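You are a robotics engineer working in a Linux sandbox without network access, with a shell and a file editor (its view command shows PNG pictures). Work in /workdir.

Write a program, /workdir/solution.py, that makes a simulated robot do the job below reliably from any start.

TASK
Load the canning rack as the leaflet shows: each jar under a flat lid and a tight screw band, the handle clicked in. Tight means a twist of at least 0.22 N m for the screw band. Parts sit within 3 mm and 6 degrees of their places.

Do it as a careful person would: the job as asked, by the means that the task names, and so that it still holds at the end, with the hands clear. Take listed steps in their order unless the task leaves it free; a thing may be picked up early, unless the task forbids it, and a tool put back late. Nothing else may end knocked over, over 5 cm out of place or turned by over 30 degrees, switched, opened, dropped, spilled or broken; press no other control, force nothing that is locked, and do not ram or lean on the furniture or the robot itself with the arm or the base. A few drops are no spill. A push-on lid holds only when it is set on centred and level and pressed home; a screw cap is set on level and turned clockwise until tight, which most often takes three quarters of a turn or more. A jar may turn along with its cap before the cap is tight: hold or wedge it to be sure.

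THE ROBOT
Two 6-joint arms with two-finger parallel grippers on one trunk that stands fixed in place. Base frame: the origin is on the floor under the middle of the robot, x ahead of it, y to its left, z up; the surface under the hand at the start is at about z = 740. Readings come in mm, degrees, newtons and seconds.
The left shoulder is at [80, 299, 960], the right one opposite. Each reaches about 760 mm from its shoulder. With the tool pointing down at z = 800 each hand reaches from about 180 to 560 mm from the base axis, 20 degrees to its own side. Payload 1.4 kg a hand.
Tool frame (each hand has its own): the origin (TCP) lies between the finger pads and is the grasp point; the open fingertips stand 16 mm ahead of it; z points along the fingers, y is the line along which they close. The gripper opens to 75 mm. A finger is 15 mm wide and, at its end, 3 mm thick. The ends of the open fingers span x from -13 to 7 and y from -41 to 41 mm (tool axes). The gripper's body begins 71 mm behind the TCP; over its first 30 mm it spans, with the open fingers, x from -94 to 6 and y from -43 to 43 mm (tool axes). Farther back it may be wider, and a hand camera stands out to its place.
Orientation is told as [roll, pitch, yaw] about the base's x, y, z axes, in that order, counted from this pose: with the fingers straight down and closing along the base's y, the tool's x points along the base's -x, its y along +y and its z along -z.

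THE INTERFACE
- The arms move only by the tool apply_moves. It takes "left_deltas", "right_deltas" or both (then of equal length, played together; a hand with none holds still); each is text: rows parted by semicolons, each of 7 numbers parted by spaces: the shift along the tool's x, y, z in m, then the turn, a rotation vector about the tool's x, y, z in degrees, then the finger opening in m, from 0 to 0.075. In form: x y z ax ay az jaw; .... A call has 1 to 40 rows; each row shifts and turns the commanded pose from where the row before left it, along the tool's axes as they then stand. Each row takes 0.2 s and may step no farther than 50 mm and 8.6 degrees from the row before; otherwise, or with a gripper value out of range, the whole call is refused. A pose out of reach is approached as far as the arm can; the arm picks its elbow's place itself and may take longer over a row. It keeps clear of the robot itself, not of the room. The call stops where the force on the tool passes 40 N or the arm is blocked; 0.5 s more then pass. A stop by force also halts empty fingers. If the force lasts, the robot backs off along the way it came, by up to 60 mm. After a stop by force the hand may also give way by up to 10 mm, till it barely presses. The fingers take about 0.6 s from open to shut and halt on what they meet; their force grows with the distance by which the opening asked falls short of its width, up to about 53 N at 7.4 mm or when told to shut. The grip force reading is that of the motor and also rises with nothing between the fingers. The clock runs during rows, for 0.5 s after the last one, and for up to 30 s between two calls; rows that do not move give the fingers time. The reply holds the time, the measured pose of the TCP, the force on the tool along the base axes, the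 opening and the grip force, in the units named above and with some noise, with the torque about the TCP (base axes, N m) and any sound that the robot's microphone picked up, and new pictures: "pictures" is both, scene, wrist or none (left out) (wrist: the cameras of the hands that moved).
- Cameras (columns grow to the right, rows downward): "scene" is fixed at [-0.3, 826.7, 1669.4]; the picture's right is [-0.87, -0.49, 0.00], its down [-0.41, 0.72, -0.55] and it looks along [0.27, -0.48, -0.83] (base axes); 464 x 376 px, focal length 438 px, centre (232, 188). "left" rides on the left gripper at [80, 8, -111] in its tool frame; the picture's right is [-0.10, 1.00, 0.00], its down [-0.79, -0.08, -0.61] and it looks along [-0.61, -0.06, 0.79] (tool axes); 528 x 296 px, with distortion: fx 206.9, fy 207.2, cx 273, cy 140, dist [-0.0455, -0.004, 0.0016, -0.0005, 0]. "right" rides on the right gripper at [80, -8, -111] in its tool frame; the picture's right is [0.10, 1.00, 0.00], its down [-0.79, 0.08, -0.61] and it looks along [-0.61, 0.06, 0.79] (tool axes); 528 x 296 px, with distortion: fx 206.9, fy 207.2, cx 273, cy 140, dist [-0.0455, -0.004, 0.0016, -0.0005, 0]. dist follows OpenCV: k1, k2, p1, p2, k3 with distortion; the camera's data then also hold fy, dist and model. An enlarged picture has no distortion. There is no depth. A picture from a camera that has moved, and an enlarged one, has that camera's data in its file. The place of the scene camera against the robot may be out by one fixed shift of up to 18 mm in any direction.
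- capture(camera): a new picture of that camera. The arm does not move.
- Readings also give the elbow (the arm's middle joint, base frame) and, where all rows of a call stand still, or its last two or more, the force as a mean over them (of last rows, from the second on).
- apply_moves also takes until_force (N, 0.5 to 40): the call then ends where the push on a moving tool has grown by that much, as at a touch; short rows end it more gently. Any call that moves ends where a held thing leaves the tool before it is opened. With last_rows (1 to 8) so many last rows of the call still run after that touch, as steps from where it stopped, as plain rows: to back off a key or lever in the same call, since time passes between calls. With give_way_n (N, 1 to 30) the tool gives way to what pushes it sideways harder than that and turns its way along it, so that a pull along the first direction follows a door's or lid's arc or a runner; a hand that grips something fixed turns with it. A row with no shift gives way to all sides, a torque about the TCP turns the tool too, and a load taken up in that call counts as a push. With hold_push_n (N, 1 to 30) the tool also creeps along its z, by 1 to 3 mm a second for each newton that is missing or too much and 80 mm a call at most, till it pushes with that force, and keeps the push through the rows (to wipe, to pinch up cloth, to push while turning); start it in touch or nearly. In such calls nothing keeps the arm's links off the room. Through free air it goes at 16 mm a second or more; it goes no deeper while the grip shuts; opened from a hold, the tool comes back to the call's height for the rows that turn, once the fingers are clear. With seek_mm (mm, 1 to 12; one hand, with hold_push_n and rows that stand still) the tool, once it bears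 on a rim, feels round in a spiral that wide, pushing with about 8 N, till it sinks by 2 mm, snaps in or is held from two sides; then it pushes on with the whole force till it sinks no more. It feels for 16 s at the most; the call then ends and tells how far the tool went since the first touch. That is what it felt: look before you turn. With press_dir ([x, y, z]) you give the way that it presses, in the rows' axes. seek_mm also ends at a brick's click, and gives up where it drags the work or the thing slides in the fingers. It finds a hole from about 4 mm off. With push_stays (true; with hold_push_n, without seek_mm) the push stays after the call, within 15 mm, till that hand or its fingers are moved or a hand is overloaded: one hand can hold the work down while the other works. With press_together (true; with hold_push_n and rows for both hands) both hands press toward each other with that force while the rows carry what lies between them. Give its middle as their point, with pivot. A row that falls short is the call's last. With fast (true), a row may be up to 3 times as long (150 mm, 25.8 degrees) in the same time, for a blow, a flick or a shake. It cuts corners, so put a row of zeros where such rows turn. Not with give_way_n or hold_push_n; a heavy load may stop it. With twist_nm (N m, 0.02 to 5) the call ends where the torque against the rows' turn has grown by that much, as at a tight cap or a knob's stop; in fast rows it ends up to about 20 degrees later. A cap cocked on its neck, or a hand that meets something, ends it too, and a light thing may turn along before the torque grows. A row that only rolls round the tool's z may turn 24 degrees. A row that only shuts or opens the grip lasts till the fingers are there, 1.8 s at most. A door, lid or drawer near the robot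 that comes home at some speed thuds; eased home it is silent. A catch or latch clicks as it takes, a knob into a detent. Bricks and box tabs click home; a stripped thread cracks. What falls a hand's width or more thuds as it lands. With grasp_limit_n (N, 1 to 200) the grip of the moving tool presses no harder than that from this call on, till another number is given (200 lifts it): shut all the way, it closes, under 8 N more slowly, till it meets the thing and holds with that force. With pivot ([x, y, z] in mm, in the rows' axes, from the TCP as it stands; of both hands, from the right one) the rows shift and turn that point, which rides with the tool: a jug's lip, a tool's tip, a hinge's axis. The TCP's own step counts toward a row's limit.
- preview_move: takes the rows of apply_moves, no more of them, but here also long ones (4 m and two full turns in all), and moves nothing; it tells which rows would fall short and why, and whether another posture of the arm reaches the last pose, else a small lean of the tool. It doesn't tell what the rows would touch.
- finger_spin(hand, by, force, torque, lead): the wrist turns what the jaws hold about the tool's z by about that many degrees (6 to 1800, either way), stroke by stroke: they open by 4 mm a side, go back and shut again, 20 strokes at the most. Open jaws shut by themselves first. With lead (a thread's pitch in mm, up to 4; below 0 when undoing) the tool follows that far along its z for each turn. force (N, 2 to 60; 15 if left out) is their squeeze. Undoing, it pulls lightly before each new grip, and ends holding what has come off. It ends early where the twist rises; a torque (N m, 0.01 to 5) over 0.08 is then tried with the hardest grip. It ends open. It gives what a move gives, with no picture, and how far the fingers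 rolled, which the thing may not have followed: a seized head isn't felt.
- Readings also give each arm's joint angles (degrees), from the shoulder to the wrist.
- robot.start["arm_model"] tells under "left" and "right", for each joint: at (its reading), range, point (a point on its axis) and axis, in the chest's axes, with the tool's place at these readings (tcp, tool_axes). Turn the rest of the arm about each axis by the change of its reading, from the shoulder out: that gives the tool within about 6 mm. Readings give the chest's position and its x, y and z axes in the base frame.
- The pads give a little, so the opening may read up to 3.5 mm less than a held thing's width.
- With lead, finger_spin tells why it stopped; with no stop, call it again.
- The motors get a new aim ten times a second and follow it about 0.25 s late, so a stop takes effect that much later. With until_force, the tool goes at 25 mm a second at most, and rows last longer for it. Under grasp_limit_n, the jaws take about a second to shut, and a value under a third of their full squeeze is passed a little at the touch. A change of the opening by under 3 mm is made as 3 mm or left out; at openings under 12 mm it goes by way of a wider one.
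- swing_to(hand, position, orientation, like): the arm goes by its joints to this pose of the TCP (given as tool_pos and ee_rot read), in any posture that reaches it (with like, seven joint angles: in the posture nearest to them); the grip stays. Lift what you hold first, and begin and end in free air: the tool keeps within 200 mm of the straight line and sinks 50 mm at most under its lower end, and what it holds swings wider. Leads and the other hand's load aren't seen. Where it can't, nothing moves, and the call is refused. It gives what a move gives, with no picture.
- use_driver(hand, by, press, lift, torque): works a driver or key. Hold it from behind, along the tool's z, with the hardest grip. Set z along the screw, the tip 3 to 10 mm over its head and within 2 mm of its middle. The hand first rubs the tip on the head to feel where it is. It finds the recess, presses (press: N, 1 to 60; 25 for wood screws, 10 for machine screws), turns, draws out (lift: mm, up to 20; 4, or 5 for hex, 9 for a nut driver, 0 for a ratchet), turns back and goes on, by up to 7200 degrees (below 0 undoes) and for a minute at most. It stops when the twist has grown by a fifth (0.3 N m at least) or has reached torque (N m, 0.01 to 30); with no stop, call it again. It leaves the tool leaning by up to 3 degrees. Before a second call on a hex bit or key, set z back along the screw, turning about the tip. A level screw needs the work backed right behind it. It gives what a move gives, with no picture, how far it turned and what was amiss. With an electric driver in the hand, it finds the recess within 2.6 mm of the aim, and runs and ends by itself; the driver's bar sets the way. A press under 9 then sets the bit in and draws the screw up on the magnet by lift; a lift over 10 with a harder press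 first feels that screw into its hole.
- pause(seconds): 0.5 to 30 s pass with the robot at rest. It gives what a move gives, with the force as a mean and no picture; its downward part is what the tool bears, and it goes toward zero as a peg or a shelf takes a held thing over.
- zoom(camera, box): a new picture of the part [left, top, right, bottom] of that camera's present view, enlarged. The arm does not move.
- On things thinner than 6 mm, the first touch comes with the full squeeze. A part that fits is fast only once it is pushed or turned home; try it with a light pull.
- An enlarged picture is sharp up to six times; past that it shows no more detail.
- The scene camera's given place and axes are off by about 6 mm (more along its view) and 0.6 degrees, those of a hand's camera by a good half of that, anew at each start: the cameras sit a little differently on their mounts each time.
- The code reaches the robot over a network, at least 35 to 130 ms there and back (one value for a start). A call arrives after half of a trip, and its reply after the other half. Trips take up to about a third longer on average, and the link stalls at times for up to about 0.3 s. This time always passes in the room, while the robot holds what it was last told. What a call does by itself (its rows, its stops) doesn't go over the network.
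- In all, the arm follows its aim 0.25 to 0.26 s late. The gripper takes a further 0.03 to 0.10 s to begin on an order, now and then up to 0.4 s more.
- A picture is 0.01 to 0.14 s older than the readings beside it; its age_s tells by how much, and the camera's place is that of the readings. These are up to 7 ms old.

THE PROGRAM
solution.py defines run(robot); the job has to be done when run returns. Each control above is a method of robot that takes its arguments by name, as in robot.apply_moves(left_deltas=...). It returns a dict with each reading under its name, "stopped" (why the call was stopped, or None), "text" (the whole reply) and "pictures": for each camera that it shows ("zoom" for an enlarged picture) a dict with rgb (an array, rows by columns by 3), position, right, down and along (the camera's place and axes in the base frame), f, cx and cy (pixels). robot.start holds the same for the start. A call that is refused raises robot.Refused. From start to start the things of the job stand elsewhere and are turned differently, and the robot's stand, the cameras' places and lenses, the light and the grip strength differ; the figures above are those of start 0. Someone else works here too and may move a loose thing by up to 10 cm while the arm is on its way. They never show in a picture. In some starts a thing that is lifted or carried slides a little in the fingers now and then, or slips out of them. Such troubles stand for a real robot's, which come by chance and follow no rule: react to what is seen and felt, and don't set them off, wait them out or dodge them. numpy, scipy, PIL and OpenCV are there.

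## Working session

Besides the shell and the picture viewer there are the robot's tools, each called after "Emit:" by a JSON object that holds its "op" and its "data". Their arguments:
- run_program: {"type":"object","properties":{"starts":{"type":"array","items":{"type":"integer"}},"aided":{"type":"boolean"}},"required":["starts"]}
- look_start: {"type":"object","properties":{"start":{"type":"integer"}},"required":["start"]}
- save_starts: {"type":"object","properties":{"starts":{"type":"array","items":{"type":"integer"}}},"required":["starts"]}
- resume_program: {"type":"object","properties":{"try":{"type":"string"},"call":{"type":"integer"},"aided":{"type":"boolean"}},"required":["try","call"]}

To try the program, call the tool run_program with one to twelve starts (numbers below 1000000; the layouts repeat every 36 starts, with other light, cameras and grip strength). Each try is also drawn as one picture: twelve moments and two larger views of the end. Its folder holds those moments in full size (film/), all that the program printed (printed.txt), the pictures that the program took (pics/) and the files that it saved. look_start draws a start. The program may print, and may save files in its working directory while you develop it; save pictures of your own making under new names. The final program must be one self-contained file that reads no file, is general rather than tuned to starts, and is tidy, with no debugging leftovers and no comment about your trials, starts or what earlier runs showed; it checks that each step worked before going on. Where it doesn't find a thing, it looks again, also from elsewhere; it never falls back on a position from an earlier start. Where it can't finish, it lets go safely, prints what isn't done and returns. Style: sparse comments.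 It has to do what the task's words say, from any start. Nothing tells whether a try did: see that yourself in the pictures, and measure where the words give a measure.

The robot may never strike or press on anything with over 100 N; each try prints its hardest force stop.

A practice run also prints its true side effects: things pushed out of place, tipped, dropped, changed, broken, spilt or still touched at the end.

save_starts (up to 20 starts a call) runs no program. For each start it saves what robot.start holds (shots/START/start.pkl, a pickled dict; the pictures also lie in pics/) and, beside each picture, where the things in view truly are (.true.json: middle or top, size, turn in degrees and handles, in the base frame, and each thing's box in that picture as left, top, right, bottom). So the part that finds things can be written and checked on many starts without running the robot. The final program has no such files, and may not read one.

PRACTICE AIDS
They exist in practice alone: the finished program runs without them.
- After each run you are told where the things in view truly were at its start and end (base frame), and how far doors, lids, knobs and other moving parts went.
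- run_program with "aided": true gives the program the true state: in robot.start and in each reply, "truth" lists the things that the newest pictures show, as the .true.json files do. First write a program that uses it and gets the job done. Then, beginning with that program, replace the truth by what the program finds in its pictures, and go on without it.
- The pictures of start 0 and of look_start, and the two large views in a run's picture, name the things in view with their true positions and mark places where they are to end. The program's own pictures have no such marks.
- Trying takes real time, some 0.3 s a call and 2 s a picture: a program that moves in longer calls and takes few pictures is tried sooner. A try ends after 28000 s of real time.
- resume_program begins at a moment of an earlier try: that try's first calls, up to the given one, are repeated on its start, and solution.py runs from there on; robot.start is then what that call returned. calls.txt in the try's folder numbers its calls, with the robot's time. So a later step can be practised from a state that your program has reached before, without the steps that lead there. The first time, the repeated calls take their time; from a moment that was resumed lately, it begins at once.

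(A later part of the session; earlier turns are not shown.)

```bash
cd /workdir/dev; wc -l m_*.py; cat mk.sh; cat m_arm.py
```

```text
   301 m_arm.py
    38 m_cal.py
   416 m_core.py
    65 m_dev.py
   136 m_geo.py
   275 m_job.py
   433 m_vis.py
   773 m_work.py
  2437 total
#!/bin/bash
cd /workdir/dev; cat m_geo.py m_vis.py m_arm.py m_job.py m_work.py m_dev.py "$@" > /workdir/solution.py; python3 -m pyflakes ../solution.py 2>/dev/null || python3 -m py_compile ../solution.py
# ---------------------------------------------------------------- the arms

class Failed(Exception):
    """A step did not work."""


FINGER_EDGE = np.array([[-26.7, 37.5, -11], [-6.4, 37.5, 15], [5, 37.5, 15.5], [6, 40, 15], [6, 42.7, 0], [6, 44.8, -12]])
# Outer points of a finger, y counted from its pad; and of the gripper's body and wrist
FINGER = np.array([[6, 3, 15.5], [-6, 3, 15.5], [6, 5, 0], [-18, 4, 0], [6, 9, -16], [-33, 6, -18],
                   [6, 16, -36], [-50, 10, -38], [6, 22, -58], [-25, 22, -58], [-70, 14, -60]])
BODY = np.array([[x, y, -71] for x in (6, -27, -60, -94) for y in (-45, -15, 15, 45)]
                + [[x, y, -130] for x in (-9, -79) for y in (-35, 35)])


class Arm:
    """One arm: a model of where it truly is, and moves that allow for its soft, sticky joints."""

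    STIFFNESS = np.radians([80.0, 80, 80, 10, 10, 10])
    # degrees by which a joint trails its command: unloaded, and per N m as it sinks and as it lifts
    FRICTION = np.array([[0.3, 0.25, 0.3, 0.6, 0.5, 0.45], [0, 0.075, 0.09, 0.3, 0.3, 0], [0, 0.135, 0.15, 0.35, 0.3, 0]])
    BREAKAWAY = np.array([0.15, 0.4, 0.3, 0.05, 0.22, 0.2])
    PLAY = np.array([0.25, 0.8, 0.8, 0.07, 0.05, 0.05])
    # joint offsets, flex, play, shift of the tool, turn of the camera, shift and lean of the whole
    PRIOR = np.r_[np.zeros(6), -0.04, -0.05, -0.05, -0.58, -0.66, -0.2, -0.125, 0, 0, 0, -0.02, -0.05, np.zeros(11)]
    SPREAD = np.r_[1, 1.5, 1.5, 3, 3, 3, 0.01, 0.04, 0.04, 0.2, 0.2, 0.01, 0.035, 0.01, 0.01, 0.02, 0.02, 0.03,
                   1, 1, 1, 0.35, 0.35, 0.35, 20, 20, 20, 0.5, 0.7]

    def __init__(self, robot, hand):
        self.robot, self.hand, self.side = robot, hand, SIDE[hand]
        self.base = np.array([60.0, 300.0 * self.side, 960.0])
        self.model = self.PRIOR.copy()
        self.load, self.held, self.snapped = 0.0, np.zeros((0, 3)), False
        self.take(robot.start)
        self.command, self.jaw = self.read, min(self.width, 75.0)
        picture = robot.start["pictures"][hand]
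        self.mount = self.read[1].T @ (np.array(picture["position"]) - self.read[0])
        self.mount_axes = self.read[1].T @ np.array([picture[k] for k in ("right", "down", "along")]).T
        self.lens = View(picture, self.mount, self.mount_axes)

    def take(self, reply):
        self.reply = reply
        angles = Rotation.from_euler("xyz", reply[self.hand + "_ee_rot"], degrees=True)
        self.read = np.array(reply[self.hand + "_tool_pos"], float), angles.as_matrix() @ DOWN
        self.q, self.width = inverse(self.side, *self.read), reply[self.hand + "_grip_width"]
        self.snapped |= any(sound in reply.get("text", "") for sound in ("snap", "click"))

    def lead(self):
        return inverse(self.side, *self.command) - self.q

    def state(self):
        """The joints' readings and the motors' torques."""
        return self.q, weight_torques(self.side, self.q) + self.STIFFNESS * self.lead()

    def slack(self, torques, model):
        """By how much the joints truly stand off their readings."""
        return model[:6] + model[6:12] * torques + model[12:18] * np.tanh(torques / self.PLAY)

    def pose(self, state=None, model=None):
        q, torques = state or self.state()
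        m = self.model if model is None else model
        p, axes = forward(self.side, q + self.slack(torques, m))
        lean = rx(m[27]) @ ry(m[28])
        return self.base + m[24:27] + lean @ (p + axes @ m[18:21] - self.base), lean @ axes

    def point(self, offset):
        p, axes = self.pose()
        return p + axes @ offset

    def camera(self, state=None, model=None):
        m = self.model if model is None else model
        p, axes = self.pose(state, m)
        # the mount is known against the fingertips, so the camera's own turn goes about them
        turn, tips = rot(m[21:24]), np.array([0, 0, 12.0])
        return p + axes @ (tips + turn @ (self.mount - tips)), axes @ turn @ self.mount_axes

    def joints(self, p, axes):
        """The true joint angles that give the tool this pose."""
        m = self.model
        lean = (rx(m[27]) @ ry(m[28])).T
        return inverse(self.side, self.base + lean @ (p - axes @ m[18:21] - self.base - m[24:27]), lean @ axes)

    def reaches(self, p, axes, margin=3.0):
        """Whether the joints allow a pose, and the hand keeps clear of the robot there."""
        q = self.joints(p, axes) - self.model[:6]
        within = (q > Q_LOW + margin).all() and (q < Q_HIGH - margin).all() and q[2] > 35 + 2.5 * margin
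        nearest = 172 + margin + np.clip(185 * axes[:, 2] @ polar(1, self.heading(p)), -25, 100)
        return bool(within and self.distance(p) > nearest and (p[0] > 215 + margin or self.side * p[1] > 380))

    def heading(self, p):
        return bearing(p - self.base)

    def distance(self, p):
        return float(flat(p[:2] - self.base[:2]))

    def drawn_in(self, p, axes, limit=1000.0):
        """The position, moved toward or away from the arm's base till it is in reach."""
        radius, heading = min(self.distance(p), limit), self.heading(p)
        radii = sorted(radius + np.arange(-300, 150, 5.0), key=lambda r: abs(r - radius))
        places = (at_height(self.base, p[2]) + polar(r, heading) for r in radii if r > 100)
        return next((place for place in places if self.reaches(place, axes)), p)

    def shape(self, opening):
        """Points on the fingers, and on the body and camera, in the tool's axes."""
        finger = FINGER + [0, opening / 2, 0]
        camera = self.mount + np.array(list(itertools.product((-21, 0, 21), (-21, 21), (-25, 0)))) @ self.mount_axes.T
        return np.r_[finger, finger * [1, -1, 1]], np.r_[BODY, camera]

    def picture(self, box=None):
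        if box is None:
            return self.robot.capture(camera=self.hand)["pictures"][self.hand]
        return self.robot.zoom(camera=self.hand, box=[int(v) for v in box])["pictures"]["zoom"]

    def look(self, *clouds):
        """A view without the hand's own parts; enlarged round some points if there are any."""
        box = None
        if clouds:
            pixels = self.lens.placed(*self.camera()).project(np.concatenate(clouds))
            size = np.array(self.lens.rgb.shape[1::-1])
            low, high = np.clip(pixels.min(0), 0, size - 30), np.clip(pixels.max(0), 30, size)
            box = [*low, *np.maximum(high, low + 30)]
        return self.blinded(View(self.picture(box), *self.camera()))

    def blinded(self, view):
        p, axes = self.pose()
        pad = np.array([[6, -1, 17], [-8, -1, 17], [-72, -1, -62], [6, -1, -20]])
        finger = np.r_[pad, FINGER + [0.5, 1.5, 0.5]] + [0, self.width / 2, 0]
        parts = [finger[finger[:, 2] > -17], finger[finger[:, 2] < -15]]
        parts += [part * [1, -1, 1] for part in parts] + [np.r_[BODY, [[6, 66, -55], [6, -66, -55]]]]
        return view.without(*(p + part @ axes.T for part in parts))

    def find_fingers(self):
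        """Measures where the camera sits against the open fingers."""
        view = View(self.picture([175, 85, 375, 175]), self.mount, self.mount_axes)
        points, tangents = along_line(FINGER_EDGE, 6)
        edges = np.r_[points, points * [1, -1, 1]], np.r_[tangents, tangents * [-1, 1, -1]]
        shifts = lattice(1.2, 12, 12, 12)
        shift = shifts[contrast(view, edges, shifts, np.eye(3), [-1, 0, 0], 0.6).argmax()]
        shift, _, share = fit_edges(view, edges, shift, np.eye(3), [5, 5, 5, 0.01, 0.01], (1, 0, 0))
        if share > 0.7:
            self.mount = self.mount - shift
        return share > 0.7

    def sighting(self, view, rack, ids, pixels):
        """Holes seen, weighted so that no view counts for more than the arm's model can be trusted."""
        holes = rack_holes(rack)[ids]
        nudged = [view.placed(view.p + v[:3], rot(v[3:]) @ view.axes).project(holes) - view.project(holes)
                  for v in np.diag([0.4, 0.4, 0.4, 0.08, 0.08, 0.08])]
        slopes = np.reshape(nudged, (6, -1))
        noise = 0.25 + 0.15 * view.scale(holes.mean(0))
        weights = np.linalg.inv(np.linalg.cholesky(slopes.T @ slopes + noise ** 2 * np.eye(2 * len(ids))))
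        return view, self.state(), ids, pixels, weights

    def calibrate(self, sightings, rack, rack_known):
        """Fits the model, and the rack's pose unless it is known, to holes seen from several postures."""
        q = inverse(self.side, self.base + [330, 0, -100], DOWN)
        nominal = q, weight_torques(self.side, q)

        def misfit(x):
            model = self.PRIOR + x[:-3] * self.SPREAD
            holes = rack_holes(rack + x[-3:])
            out = [weights @ (view.placed(*self.camera(state, model)).project(holes[ids]) - pixels).ravel()
                   for view, state, ids, pixels, weights in sightings]
            anchor = x[-3:] / 0.3 if rack_known else (self.pose(nominal, model)[0] - forward(self.side, q)[0]) / 6
            return np.r_[np.concatenate(out), x[:-3], anchor]

        fit = least_squares(misfit, np.r_[(self.model - self.PRIOR) / self.SPREAD, 0, 0, 0], method="lm")
        self.model = self.PRIOR + fit.x[:-3] * self.SPREAD
        return rack + fit.x[-3:], np.sqrt(np.mean(fit.fun ** 2))

    def send(self, aims, wait=3):
        """Plays joint aims as rows of tool steps, then stands still for some rows."""
        p, axes = self.command
        rows = []
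        for aim in aims:
            goal, goal_axes = forward(self.side, np.clip(aim, Q_LOW + 0.3, Q_HIGH - 0.3))
            turn = rotvec(axes.T @ goal_axes)
            n = int(max(np.linalg.norm(goal - p) / 49, np.linalg.norm(turn) / 8.5)) + 1
            shift = (goal - p) / n
            for _ in range(n):
                p = p + shift
                rows.append((np.r_[axes.T @ shift / 1000, turn / n], p, axes @ rot(turn / n)))
                axes = rows[-1][2]
        rows += [(np.zeros(6), p, axes)] * wait
        for k in range(0, len(rows), 40):
            part = rows[k:k + 40]
            text = ";".join(" ".join(f"{v:.6f}" for v in (*r[0], self.jaw / 1000)) for r in part)
            reply = self.robot.apply_moves(**{self.hand + "_deltas": text}, pictures="none")
            self.take(reply)
            self.command = part[-1][1:]
            if reply["stopped"] or "out of reach" in reply["text"]:
                self.resync()
                if reply["stopped"] or k + 40 < len(rows):
                    raise Failed(f"the {self.hand} arm stopped: {reply['stopped'] or 'out of reach'}")

    def resync(self):
        """After a move that was cut short the commanded pose is unknown, so it is set outright."""
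        self.command = p, axes = forward(self.side, self.q + self.sag(self.q))
        angles = Rotation.from_matrix(axes @ DOWN).as_euler("xyz", degrees=True)
        try:
            self.take(self.robot.swing_to(hand=self.hand, position=p.tolist(), orientation=angles.tolist(),
                                          like=self.reply[self.hand + "_joint angles"]))
        except self.robot.Refused:
            pass

    def sag(self, q, force=(0, 0, 0), moment=(0, 0, 0)):
        return wrench_torques(self.side, q, self.load * UP + force, moment) / self.STIFFNESS

    def drag(self, q, way):
        weight = weight_torques(self.side, q)
        return way * (self.FRICTION[0] + np.abs(weight) * np.where(way * weight > 0, self.FRICTION[2], self.FRICTION[1]))

    def follow(self, poses, wait=3, force=(0, 0, 0), moment=(0, 0, 0)):
        """Goes through true poses while pushing and twisting as told."""
        last = self.q + self.slack(self.state()[1], self.model)
        way, aims = np.clip((self.lead() - self.sag(self.q)) / self.drag(self.q, 1), -1, 1), []
        for p, axes in poses:
            true = self.joints(p, axes)
            q = true - self.model[:6]
            way = np.clip(way + (true - last) / 0.15, -1, 1)
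            lead = self.drag(q, way) + self.sag(q, force, moment)
            aims.append(true - self.slack(weight_torques(self.side, q) + self.STIFFNESS * lead, self.model) + lead)
            last = true
        self.send(aims, wait)

    def line(self, start, end, step=30.0, turn=7.0):
        """Poses from start to end, on a way that curves round the arm's base."""
        ends = []
        for p, axes in (start, end):
            angles = Rotation.from_matrix(rz(-self.heading(p)) @ axes @ DOWN).as_euler("ZYX", degrees=True)
            ends.append(np.r_[self.distance(p), self.heading(p), p[2], angles])
        change = ends[1] - ends[0]
        n = int(max(np.linalg.norm(end[0] - start[0]) / step, np.linalg.norm(change[3:] + [change[1], 0, 0]) / turn)) + 1
        return [(at_height(self.base, z) + polar(r, heading), rz(heading + yaw) @ ry(pitch) @ rx(roll) @ DOWN)
                for r, heading, z, yaw, pitch, roll in np.linspace(*ends, n + 1)[1:]]

    def move(self, p, axes=None, step=30.0, wait=3, force=(0, 0, 0)):
        here = self.pose()
        self.follow(self.line(here, (p, here[1] if axes is None else axes), step), wait, force)

    def rise(self, height, step=15.0, wait=0):
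        p, axes = self.pose()
        self.move(self.drawn_in(p + height * UP, axes), step=step, wait=wait)

    def slopes(self, offset):
        """How far a point that rides with the tool goes for a degree of each joint."""
        origins, axes = chain(self.side, self.q)[:2]
        return np.radians(np.cross(axes, self.read[0] + self.read[1] @ offset - origins)).T

    def trim(self, target, offset, within, level, tries=5):
        """Nudges a riding point to the target with short pulses, which beat the joints' sticking."""
        extra = np.zeros((2, 6))
        for count in range(tries + 1):
            slopes, step, error = self.slopes(offset), np.zeros(6), target - self.point(offset)
            step[[1, 3, 4]] = np.clip(np.linalg.solve(slopes[:, [1, 3, 4]], error), -2.5, 2.5)
            sizes = np.abs(step) * np.linalg.norm(slopes, axis=0)
            if flat(sizes[3:5]) < within and sizes[1] < level or count == tries:
                return count < tries
            step[sizes < [0, level, 0, 0.55 * within, 0.55 * within, 0]] = 0
            way, start, sag = np.sign(step), self.q, self.sag(self.q)
            sense = (way > 0).astype(int), np.arange(6)
            pulse = self.drag(start, way) + way * (self.BREAKAWAY + extra[sense]) + step / [1, 1, 1, 0.72, 0.65, 1]
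            self.send([start + sag + pulse] * 2 + [start + sag + 0.8 * step], 0)
            extra[sense] = np.clip(extra[sense] + 0.6 * way * (step - self.q + start), -0.4, 0.8)

    def settle(self, target, offset, axes, within=1.0, level=2.5, step=12.0):
        """Takes a point that rides with the tool to the target, as closely as asked."""
        for _ in range(2):
            self.move(target - axes @ offset, axes, step, 2)
            if np.linalg.norm(target - self.point(offset)) < 8:
                break
        return self.trim(target, offset, within, level)

    def arc(self, offset):
        """The way of a riding point, for each millimetre of height, when the shoulder alone turns."""
        slope = self.slopes(offset)[:, 1]
        return slope / slope[2]

    def lower(self, offset, z, press):
        """Sinks by the shoulder alone, so that the other joints stay stuck where they were trimmed."""
        step = np.zeros(6)
        step[1] = max(self.point(offset)[2] - z, 1.0) / -self.slopes(offset)[2, 1]
        start = self.q + self.drag(self.q, np.sign(step))
        self.send([start + t * step + self.sag(self.q, -t * press * UP) for t in (0.4, 0.7, 1.0)], 1)

    def land(self, target, offset, axes, height, within, press):
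        """Sets a riding point down on the target from some height; gives how far off it has come to rest."""
        self.move(target + height * UP - axes @ offset, axes, 15.0, 2)
        self.trim(target + height * self.arc(offset), offset, within, 0.45 * height, 6)
        self.lower(offset, target[2] - 1, press)
        return self.point(offset) - target

    def wiggle(self, swing, press):
        """Stirs with the wrist while pressing down."""
        start = self.q + self.sag(self.q, -press * UP) + [0, 1, 0, 0, 0, 0]
        self.send([start + swing * np.array([0, 0, 0, a, b, 0]) for a, b in ((1, 0), (0, 1), (-1, 0), (0, -1), (0, 0))], 0)

    def grip(self, opening):
        self.jaw = opening
        self.send([], 1)
```

```bash
cd /workdir/dev; cat m_job.py
```

```text
# ---------------------------------------------------------------- knowing the table

RADIUS = {"jar": 28.0, "lid": 24.5, "band": 27.5, "handle": 14.0, "lying": 46.0, "post": 12.0}
HEIGHT = {"jar": 74.0, "lid": 5.0, "band": 14.0, "handle": 160.0}
LEVEL = {"jar": BOARD + 74, "lid": BOARD + 22, "band": BOARD + 11}
GRIP_DEPTH = {"jar": 30.0, "lid": 6.5, "band": 9.5, "handle": 27.0}
GRIP_WIDTH = {"jar": (51, 58), "lid": (44.5, 50), "band": (50.5, 56.5), "handle": (22, 30)}
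OPENING = {"jar": 75.0, "lid": 63.0, "band": 68.0, "handle": 75.0}
SOCKET_TOP, RING_TOP, JAR_TOP, LID_TOP, BAND_TOP, BAND_SET = PLATE + np.array([24, 31, 74, 76.2, 79.0, 84.5])
# What a ring holds; a lid is ASKEW till it has been seen to lie level
EMPTY, JAR, ASKEW, LID, BAND, TIGHT = range(6)
PHASE = (0, 1, 1, 2, 2, 3)
HOOK_LEANS = (11.0, -11.0)
TWIST = 0.52
TILTS = (-10, -5, 0, 5, 10, 15, 20, 25, 30, 34, 38, 41, 44, 46)
# Hand, distance and bearing from the arm's base, height, tilt, turn of the hand
JAR_VIEWS = [("left", 290, 25, 990, 0, 0), ("left", 430, 20, 990, 12, 0), ("left", 420, 48, 990, 15, 0),
             ("left", 270, 58, 990, 0, 0), ("left", 380, 72, 990, 10, 0), ("left", 480, 35, 980, 25, 0),
             ("left", 220, 35, 990, -8, 0), ("left", 400, 5, 1000, 15, 30)]
LID_VIEWS = [("left", 330, -40, 960, 0, 0), ("left", 450, -42, 940, 12, 0), ("left", 400, -60, 950, 8, 0),
             ("left", 470, -26, 940, 18, 0), ("left", 250, -55, 960, -5, 0), ("left", 520, -45, 920, 22, 0)]
RIGHT_VIEWS = [("right", 330, 25, 960, 0, 0), ("right", 450, 15, 940, 15, 0), ("right", 450, 35, 940, 15, 0),
               ("right", 430, 52, 940, 20, 0), ("right", 400, 50, 960, 0, 70), ("right", 400, 50, 960, 10, -30)]
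FAR_VIEWS = [("right", 530, 15, 900, 22, 0), ("right", 530, 33, 900, 22, 0), ("right", 400, 5, 930, 5, 0)]
PARKED = {"left": ("left", 260, 45, 1010, 0, 0), "right": ("right", 250, -30, 1010, 0, 0)}


@dataclass(eq=False)
class Thing:
    kind: str
    place: np.ndarray
    merit: float = 1.0
    axis: np.ndarray = field(default_factory=lambda: UP)

    @property
    def lean(self):
        return lean_of(self.axis)


def grip_point(kind, tilt):
    """Where the middle of a thing's top lies in the tool's axes when it is held well."""
    down = np.array([np.sin(np.radians(tilt)), 0, np.cos(np.radians(tilt))])
    return np.array([np.clip(tilt / 20, -0.5, 1) * 3.5 - 0.5, 0, 15.5]) - GRIP_DEPTH[kind] * down


def solid(kind):
    if kind == "handle":
        return np.concatenate([circle(14), circle(14, -37)] + [circle(4, z, 90) for z in np.linspace(-60, -HEIGHT[kind], 6)])
    return np.r_[circle(RADIUS[kind]), circle(RADIUS[kind], -HEIGHT[kind])]


class Table:
    """What stands where, and how the arms get about without touching it."""

    def __init__(self, robot):
        self.left, self.right = Arm(robot, "left"), Arm(robot, "right")
        self.rack, self.plate = None, PLATE
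        self.things, self.spots, self.misses = [], [], []
        self.levels = {kind: [z] for kind, z in LEVEL.items()}
        self.stage = [EMPTY] * 6
        self.working = self.right

    def ring(self, k, z):
        return at_height(self.rack, z + self.plate - PLATE) + polar(RING_RADIUS, self.rack[2] + 60 * k)

    def socket(self):
        return at_height(self.rack, SOCKET_TOP + self.plate - PLATE)

    def loose(self, kind):
        return [t for t in self.things if t.kind == kind]

    def obstacles(self, skip=None):
        rows = [(*t.place[:2], RADIUS[t.kind], t.place[2] + 28 * (t.kind == "lying")) for t in self.things]
        rows += [(*self.ring(k, 0)[:2], 29, JAR_TOP + 5) for k in range(6) if self.stage[k] > EMPTY]
        rows = [r for r in rows if skip is None or flat(r[:2] - skip[:2]) > 15]
        return np.array(rows + [(0, 0, 0, 0) if self.rack is None else (*self.rack[:2], 125, RING_TOP)])

    def gap(self, arm, poses, obstacles, opening, carried=True):
        """The least distance between the hand, in any of these poses, and what stands about."""
        fingers, body = arm.shape(opening)
        local = np.r_[body, arm.held if carried else arm.held[:0], fingers]
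        points = np.array([p + local @ axes.T for p, axes in poses])
        apart = np.maximum(flat(points[..., None, :2] - obstacles[:, :2]) - obstacles[:, 2], points[..., None, 2] - obstacles[:, 3])
        return min(apart.min(), points[:, :-len(fingers), 2].min() - BOARD)

    def travel(self, arm, p, axes, wait=4):
        """Moves through free air, as low and direct as what stands about allows."""
        if self.working is not arm:
            self.park(self.working)
            self.working = arm
        start, end, obstacles = arm.pose(), (arm.drawn_in(p, axes), axes), self.obstacles()
        wanted = min(25, self.gap(arm, [start], obstacles, arm.jaw), self.gap(arm, [end], obstacles, arm.jaw)) - 1
        local = np.concatenate([*arm.shape(arm.jaw), arm.held])
        over_jars = JAR_TOP + 32 - min((local @ a.T)[:, 2].min() for _, a in (start, end))
        ways = [(0, 999), (35, 999), (70, 999), (35, 340), (110, 999), (110, 340), (170, 340)]
        paths = []
        for lift, lane in [(-999, 999)] * bool(flat(end[0] - start[0]) < 50) + ways:
            z = min(over_jars + lift, 1030)
            raised = [(arm.drawn_in(at_height(q, max(q[2], z)), a, lane), a) for q, a in (start, end)]
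            corners = [start] + [c for c, e in zip(raised, (start, end)) if np.linalg.norm(c[0] - e[0]) > 8] + [end]
            path = [pose for a, b in zip(corners, corners[1:]) for pose in [a] * (a is not start) + arm.line(a, b, 40)]
            fine = [pose for a, b in zip(corners, corners[1:]) for pose in arm.line(a, b, 10)]
            paths.append((self.gap(arm, fine, obstacles, arm.jaw) - 50 * (not all(arm.reaches(*q, 0) for q in path)), path))
            if paths[-1][0] >= wanted:
                break
        gap, path = max(paths, key=lambda option: option[0])
        self.log("travel", len(paths), gap, wanted)  #D
        arm.follow(path, wait)

    def go(self, viewpoint, wait=5):
        hand, distance, turn, z, tilt, yaw = viewpoint
        arm = getattr(self, hand)
        self.travel(arm, at_height(arm.base, z) + polar(distance, turn), tool(turn + yaw, tilt), wait)
        return arm

    def park(self, arm):
        self.working = arm
        self.go(PARKED[arm.hand], 0)

    def standing(self):
        """The jars on the board and in the rack, which hide what is behind them."""
        tops = [t.place for t in self.loose("jar")] + [self.ring(k, JAR_TOP + 3) for k in range(6) if self.stage[k] > EMPTY]
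        return [top + solid("jar") for top in tops]

    def allowed(self, p):
        """On the table and within reach, but neither on the rack nor on the leaflet behind it."""
        dx, dy = p[:2] - self.rack[:2]
        near = min(self.left.distance(p), self.right.distance(p)) < 730
        return near and p[0] > 170 and np.hypot(dx, dy) > 130 and not (dx > 130 and -130 < dy < 170)

    def note(self, kind, merit, place):
        merit -= 0.15 * sum(t.kind == kind and flat(t.place - place) < 20 for t in self.misses)
        same = [t for t in self.loose(kind) if flat(t.place - place) < 1.4 * RADIUS[kind] + 5]
        if merit > max([t.merit for t in same], default=0.1):
            self.things = [t for t in self.things if t not in same] + [Thing(kind, place, merit)]

    def scan(self, view, kinds):
        for kind in kinds:
            if kind == "handle":
                found = find_knob(view, self.allowed)
            elif kind == "lying":
                found = find_lying(view.without(*self.standing()), self.allowed)
            else:
                found = [fit for z in self.levels[kind] for fit in find_round(view, kind, z, self.allowed)]
            for fit in found:
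                self.note(kind, *fit[:2])
        self.log("scan", [(t.kind, t.place, t.merit) for t in self.things if t.kind in kinds])  #D

    def search(self, viewpoints, kinds, enough, enlarged=False):
        for viewpoint in viewpoints:
            if enough():
                break
            arm = self.go(viewpoint)
            for box in ([70, 0, 290, 135], [240, 0, 460, 135], [170, 90, 380, 215]) if enlarged else (None,):
                self.scan(arm.blinded(View(arm.picture(box), *arm.camera())), kinds)

    def forget(self, *kinds):
        self.things = [t for t in self.things if t.kind not in kinds]

    def aim_at(self, arm, target, yaw, tilt, distance, lowest):
        """Brings the camera to where the target shows in the free half of its picture."""
        for extra in range(0, 45, 3):
            axes = tool(arm.heading(target) + yaw, tilt + extra)
            p = target - axes @ (arm.mount + distance * np.array([-0.3, 0, 0.954]))
            p[2] = max(p[2], lowest)
            if arm.reaches(p, axes):
                break
        self.travel(arm, p, axes, 6)

    def rack_view(self, arm, radius=135):
        return arm.look(at_height(self.rack, PLATE) + circle(radius))

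    def calibrate_left(self):
        arm, sightings, fingers = self.left, [], False
        arm.model = arm.PRIOR.copy()
        for distance, turn, tilt in ((300, -8, 0), (400, -8, 10), (300, 20, 0), (300, -35, 0), (230, -8, 0), (450, -8, 20)):
            self.go(("left", distance, turn, 1000, tilt, 0), 6)
            fingers = fingers or arm.find_fingers()
            view = arm.look()
            found = match_rack(view, arm.base + polar(distance + 90, turn), 260, np.arange(0, 60, 3))
            if found and fingers:
                sightings.append(arm.sighting(view, *found))
                self.rack, _ = arm.calibrate(sightings, found[0], False)
                break
        else:
            raise Failed("the rack is not to be seen")
        plans = [(70, 0, 300), (35, 15, 260), (0, 25, 240), (-70, 0, 300), (0, 0, 230), (-40, 10, 280), (0, -8, 300), (50, 5, 320)]
        for count, (yaw, tilt, distance) in enumerate(plans):
            if count >= 5 and len(sightings) >= 6:
                break
            self.aim_at(arm, at_height(self.rack, PLATE), yaw, tilt, distance, 885 if abs(yaw) < 30 else 935)
            view = self.rack_view(arm, 160 if count == 0 else 135)
            found = match_rack(view, self.rack, 190, self.rack[2] + np.array([-6, -3, 0, 3, 6]))
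            if found:
                sightings.append(arm.sighting(view, *found))
                self.rack, misfit = arm.calibrate(sightings, self.rack, False)
                self.log("cal", len(found[1]), self.rack, misfit)  #D
                if misfit > 2.5:
                    raise Failed("the rack has moved while the arm was measured by it")
        if len(sightings) < 4:
            raise Failed("the rack shows too seldom to measure the arm by it")

    def calibrate_right(self):
        arm, sightings, views, fingers = self.right, [], [], False
        arm.model = arm.PRIOR.copy()
        for viewpoint in RIGHT_VIEWS:
            self.go(viewpoint, 6)
            fingers = fingers or arm.find_fingers()
            views.append((arm.look(), arm.state()))
            view = self.rack_view(arm, 145 if sightings else 175)
            found = match_rack(view, self.rack, 210, self.rack[2] + np.array([-6, -3, 0, 3, 6]))
            if found:
                sightings.append(arm.sighting(view, *found))
                _, misfit = arm.calibrate(sightings, self.rack, True)
                self.log("cal right", len(found[1]), misfit)  #D
        before = self.rack
        self.find_rack()
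        if flat(self.rack - before) > 8:
            raise Failed("the rack has moved while the arm was measured by it")
        for view, state in views[:4]:
            self.scan(view.placed(*arm.camera(state)), ("lid", "band"))

    def track(self, view, within=14, turn=3.0, least=4):
        """Follows the rack by its holes; three of them do to tell that it has stayed."""
        rack, plate, count = track_rack(view, self.rack, within, turn)
        self.log("track", count, rack - self.rack, plate)  #D
        if count >= least:
            self.rack, self.plate = rack, plate
        return count >= least or (count >= 3 and flat(rack - self.rack) < 4)

    def find_rack(self):
        """Looks for the rack again, where it was and round about."""
        arm = self.left
        for yaw, tilt, distance in ((0, -12, 290), (40, 0, 300), (-40, 0, 300), (0, 15, 330), (0, -12, 350)):
            self.aim_at(arm, at_height(self.rack, PLATE), yaw, tilt, distance, 900 if len(arm.held) == 0 else 950)
            if self.track(self.rack_view(arm, 150).without(*self.standing()), 20, 6.0, 5) or self.track(arm.look(), 120, 28.0, 7):
                return
        raise Failed("the rack is not to be seen")

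    def stance(self, arm, kind, place, tilts, opening=None, across=None, top=None, margin=3.0, lean=0.0):
        """Cost, yaw and tilt of the best way for the hand to be round a thing at this place, also when it leans."""
        obstacles, best = self.obstacles(place), None
        for tilt, turn in itertools.product(tilts, (0, 15, -15, 30, -30, 45, -45, 60, -60, 75, -75, 90, -90)):
            yaw, held = arm.heading(place) + turn, grip_point(kind, tilt) if top is None else top
            cost = abs(tilt - 10) + 0.15 * abs(turn) + (0 if across is None else 150 * abs(polar(1, yaw + 90) @ across))
            if best is not None and cost >= best[0]:
                continue
            poses = [(place - tool(yaw, t) @ held, tool(yaw, t)) for t in {tilt, tilt - lean}]
            raised = [(p + 20 * UP, axes) for p, axes in poses]
            if all(arm.reaches(*pose, margin) for pose in poses) and all(arm.reaches(*pose, margin - 3) for pose in raised):
                gap = self.gap(arm, poses + raised, obstacles, opening or OPENING[kind], False)
                # a nearly straight elbow makes the hand's height hard to set
                cost += 4 * max(0, 10 - gap) + 0.6 * max(0, 65 - min(arm.joints(*pose)[2] for pose in poses))
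                if gap > 0 and (best is None or cost < best[0]):
                    best = cost, yaw, tilt
        return best

    def placing(self, kind, target, tilt, top=None, margin=3.0):
        """The yaw, and the lean for hooking a band, with which a thing held at this tilt can be set into the rack."""
        for lean in HOOK_LEANS if kind == "band" else (0.0,):
            plan = self.stance(self.left, kind, target, [tilt], 64, top=top, margin=margin, lean=lean)
            if plan:
                return plan[1], lean

    def free_spots(self, near, needed=42):
        """Level places where things have stood, and between them, with the roomiest and nearest first."""
        known = [s for s in self.spots if flat(s - near) < 330]
        pairs = itertools.combinations_with_replacement(known, 2)
        places = [at_height((a + b) / 2, BOARD) for a, b in pairs if flat(a - b) < 220]
        obstacles = self.obstacles()
        room = [(flat(p[:2] - obstacles[:, :2]) - obstacles[:, 2]).min() for p in places]
        order = np.argsort([self.left.distance(p) - 6 * min(r, needed + 13) for p, r in zip(places, room)])
        return [places[i] for i in order if room[i] > needed]
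```

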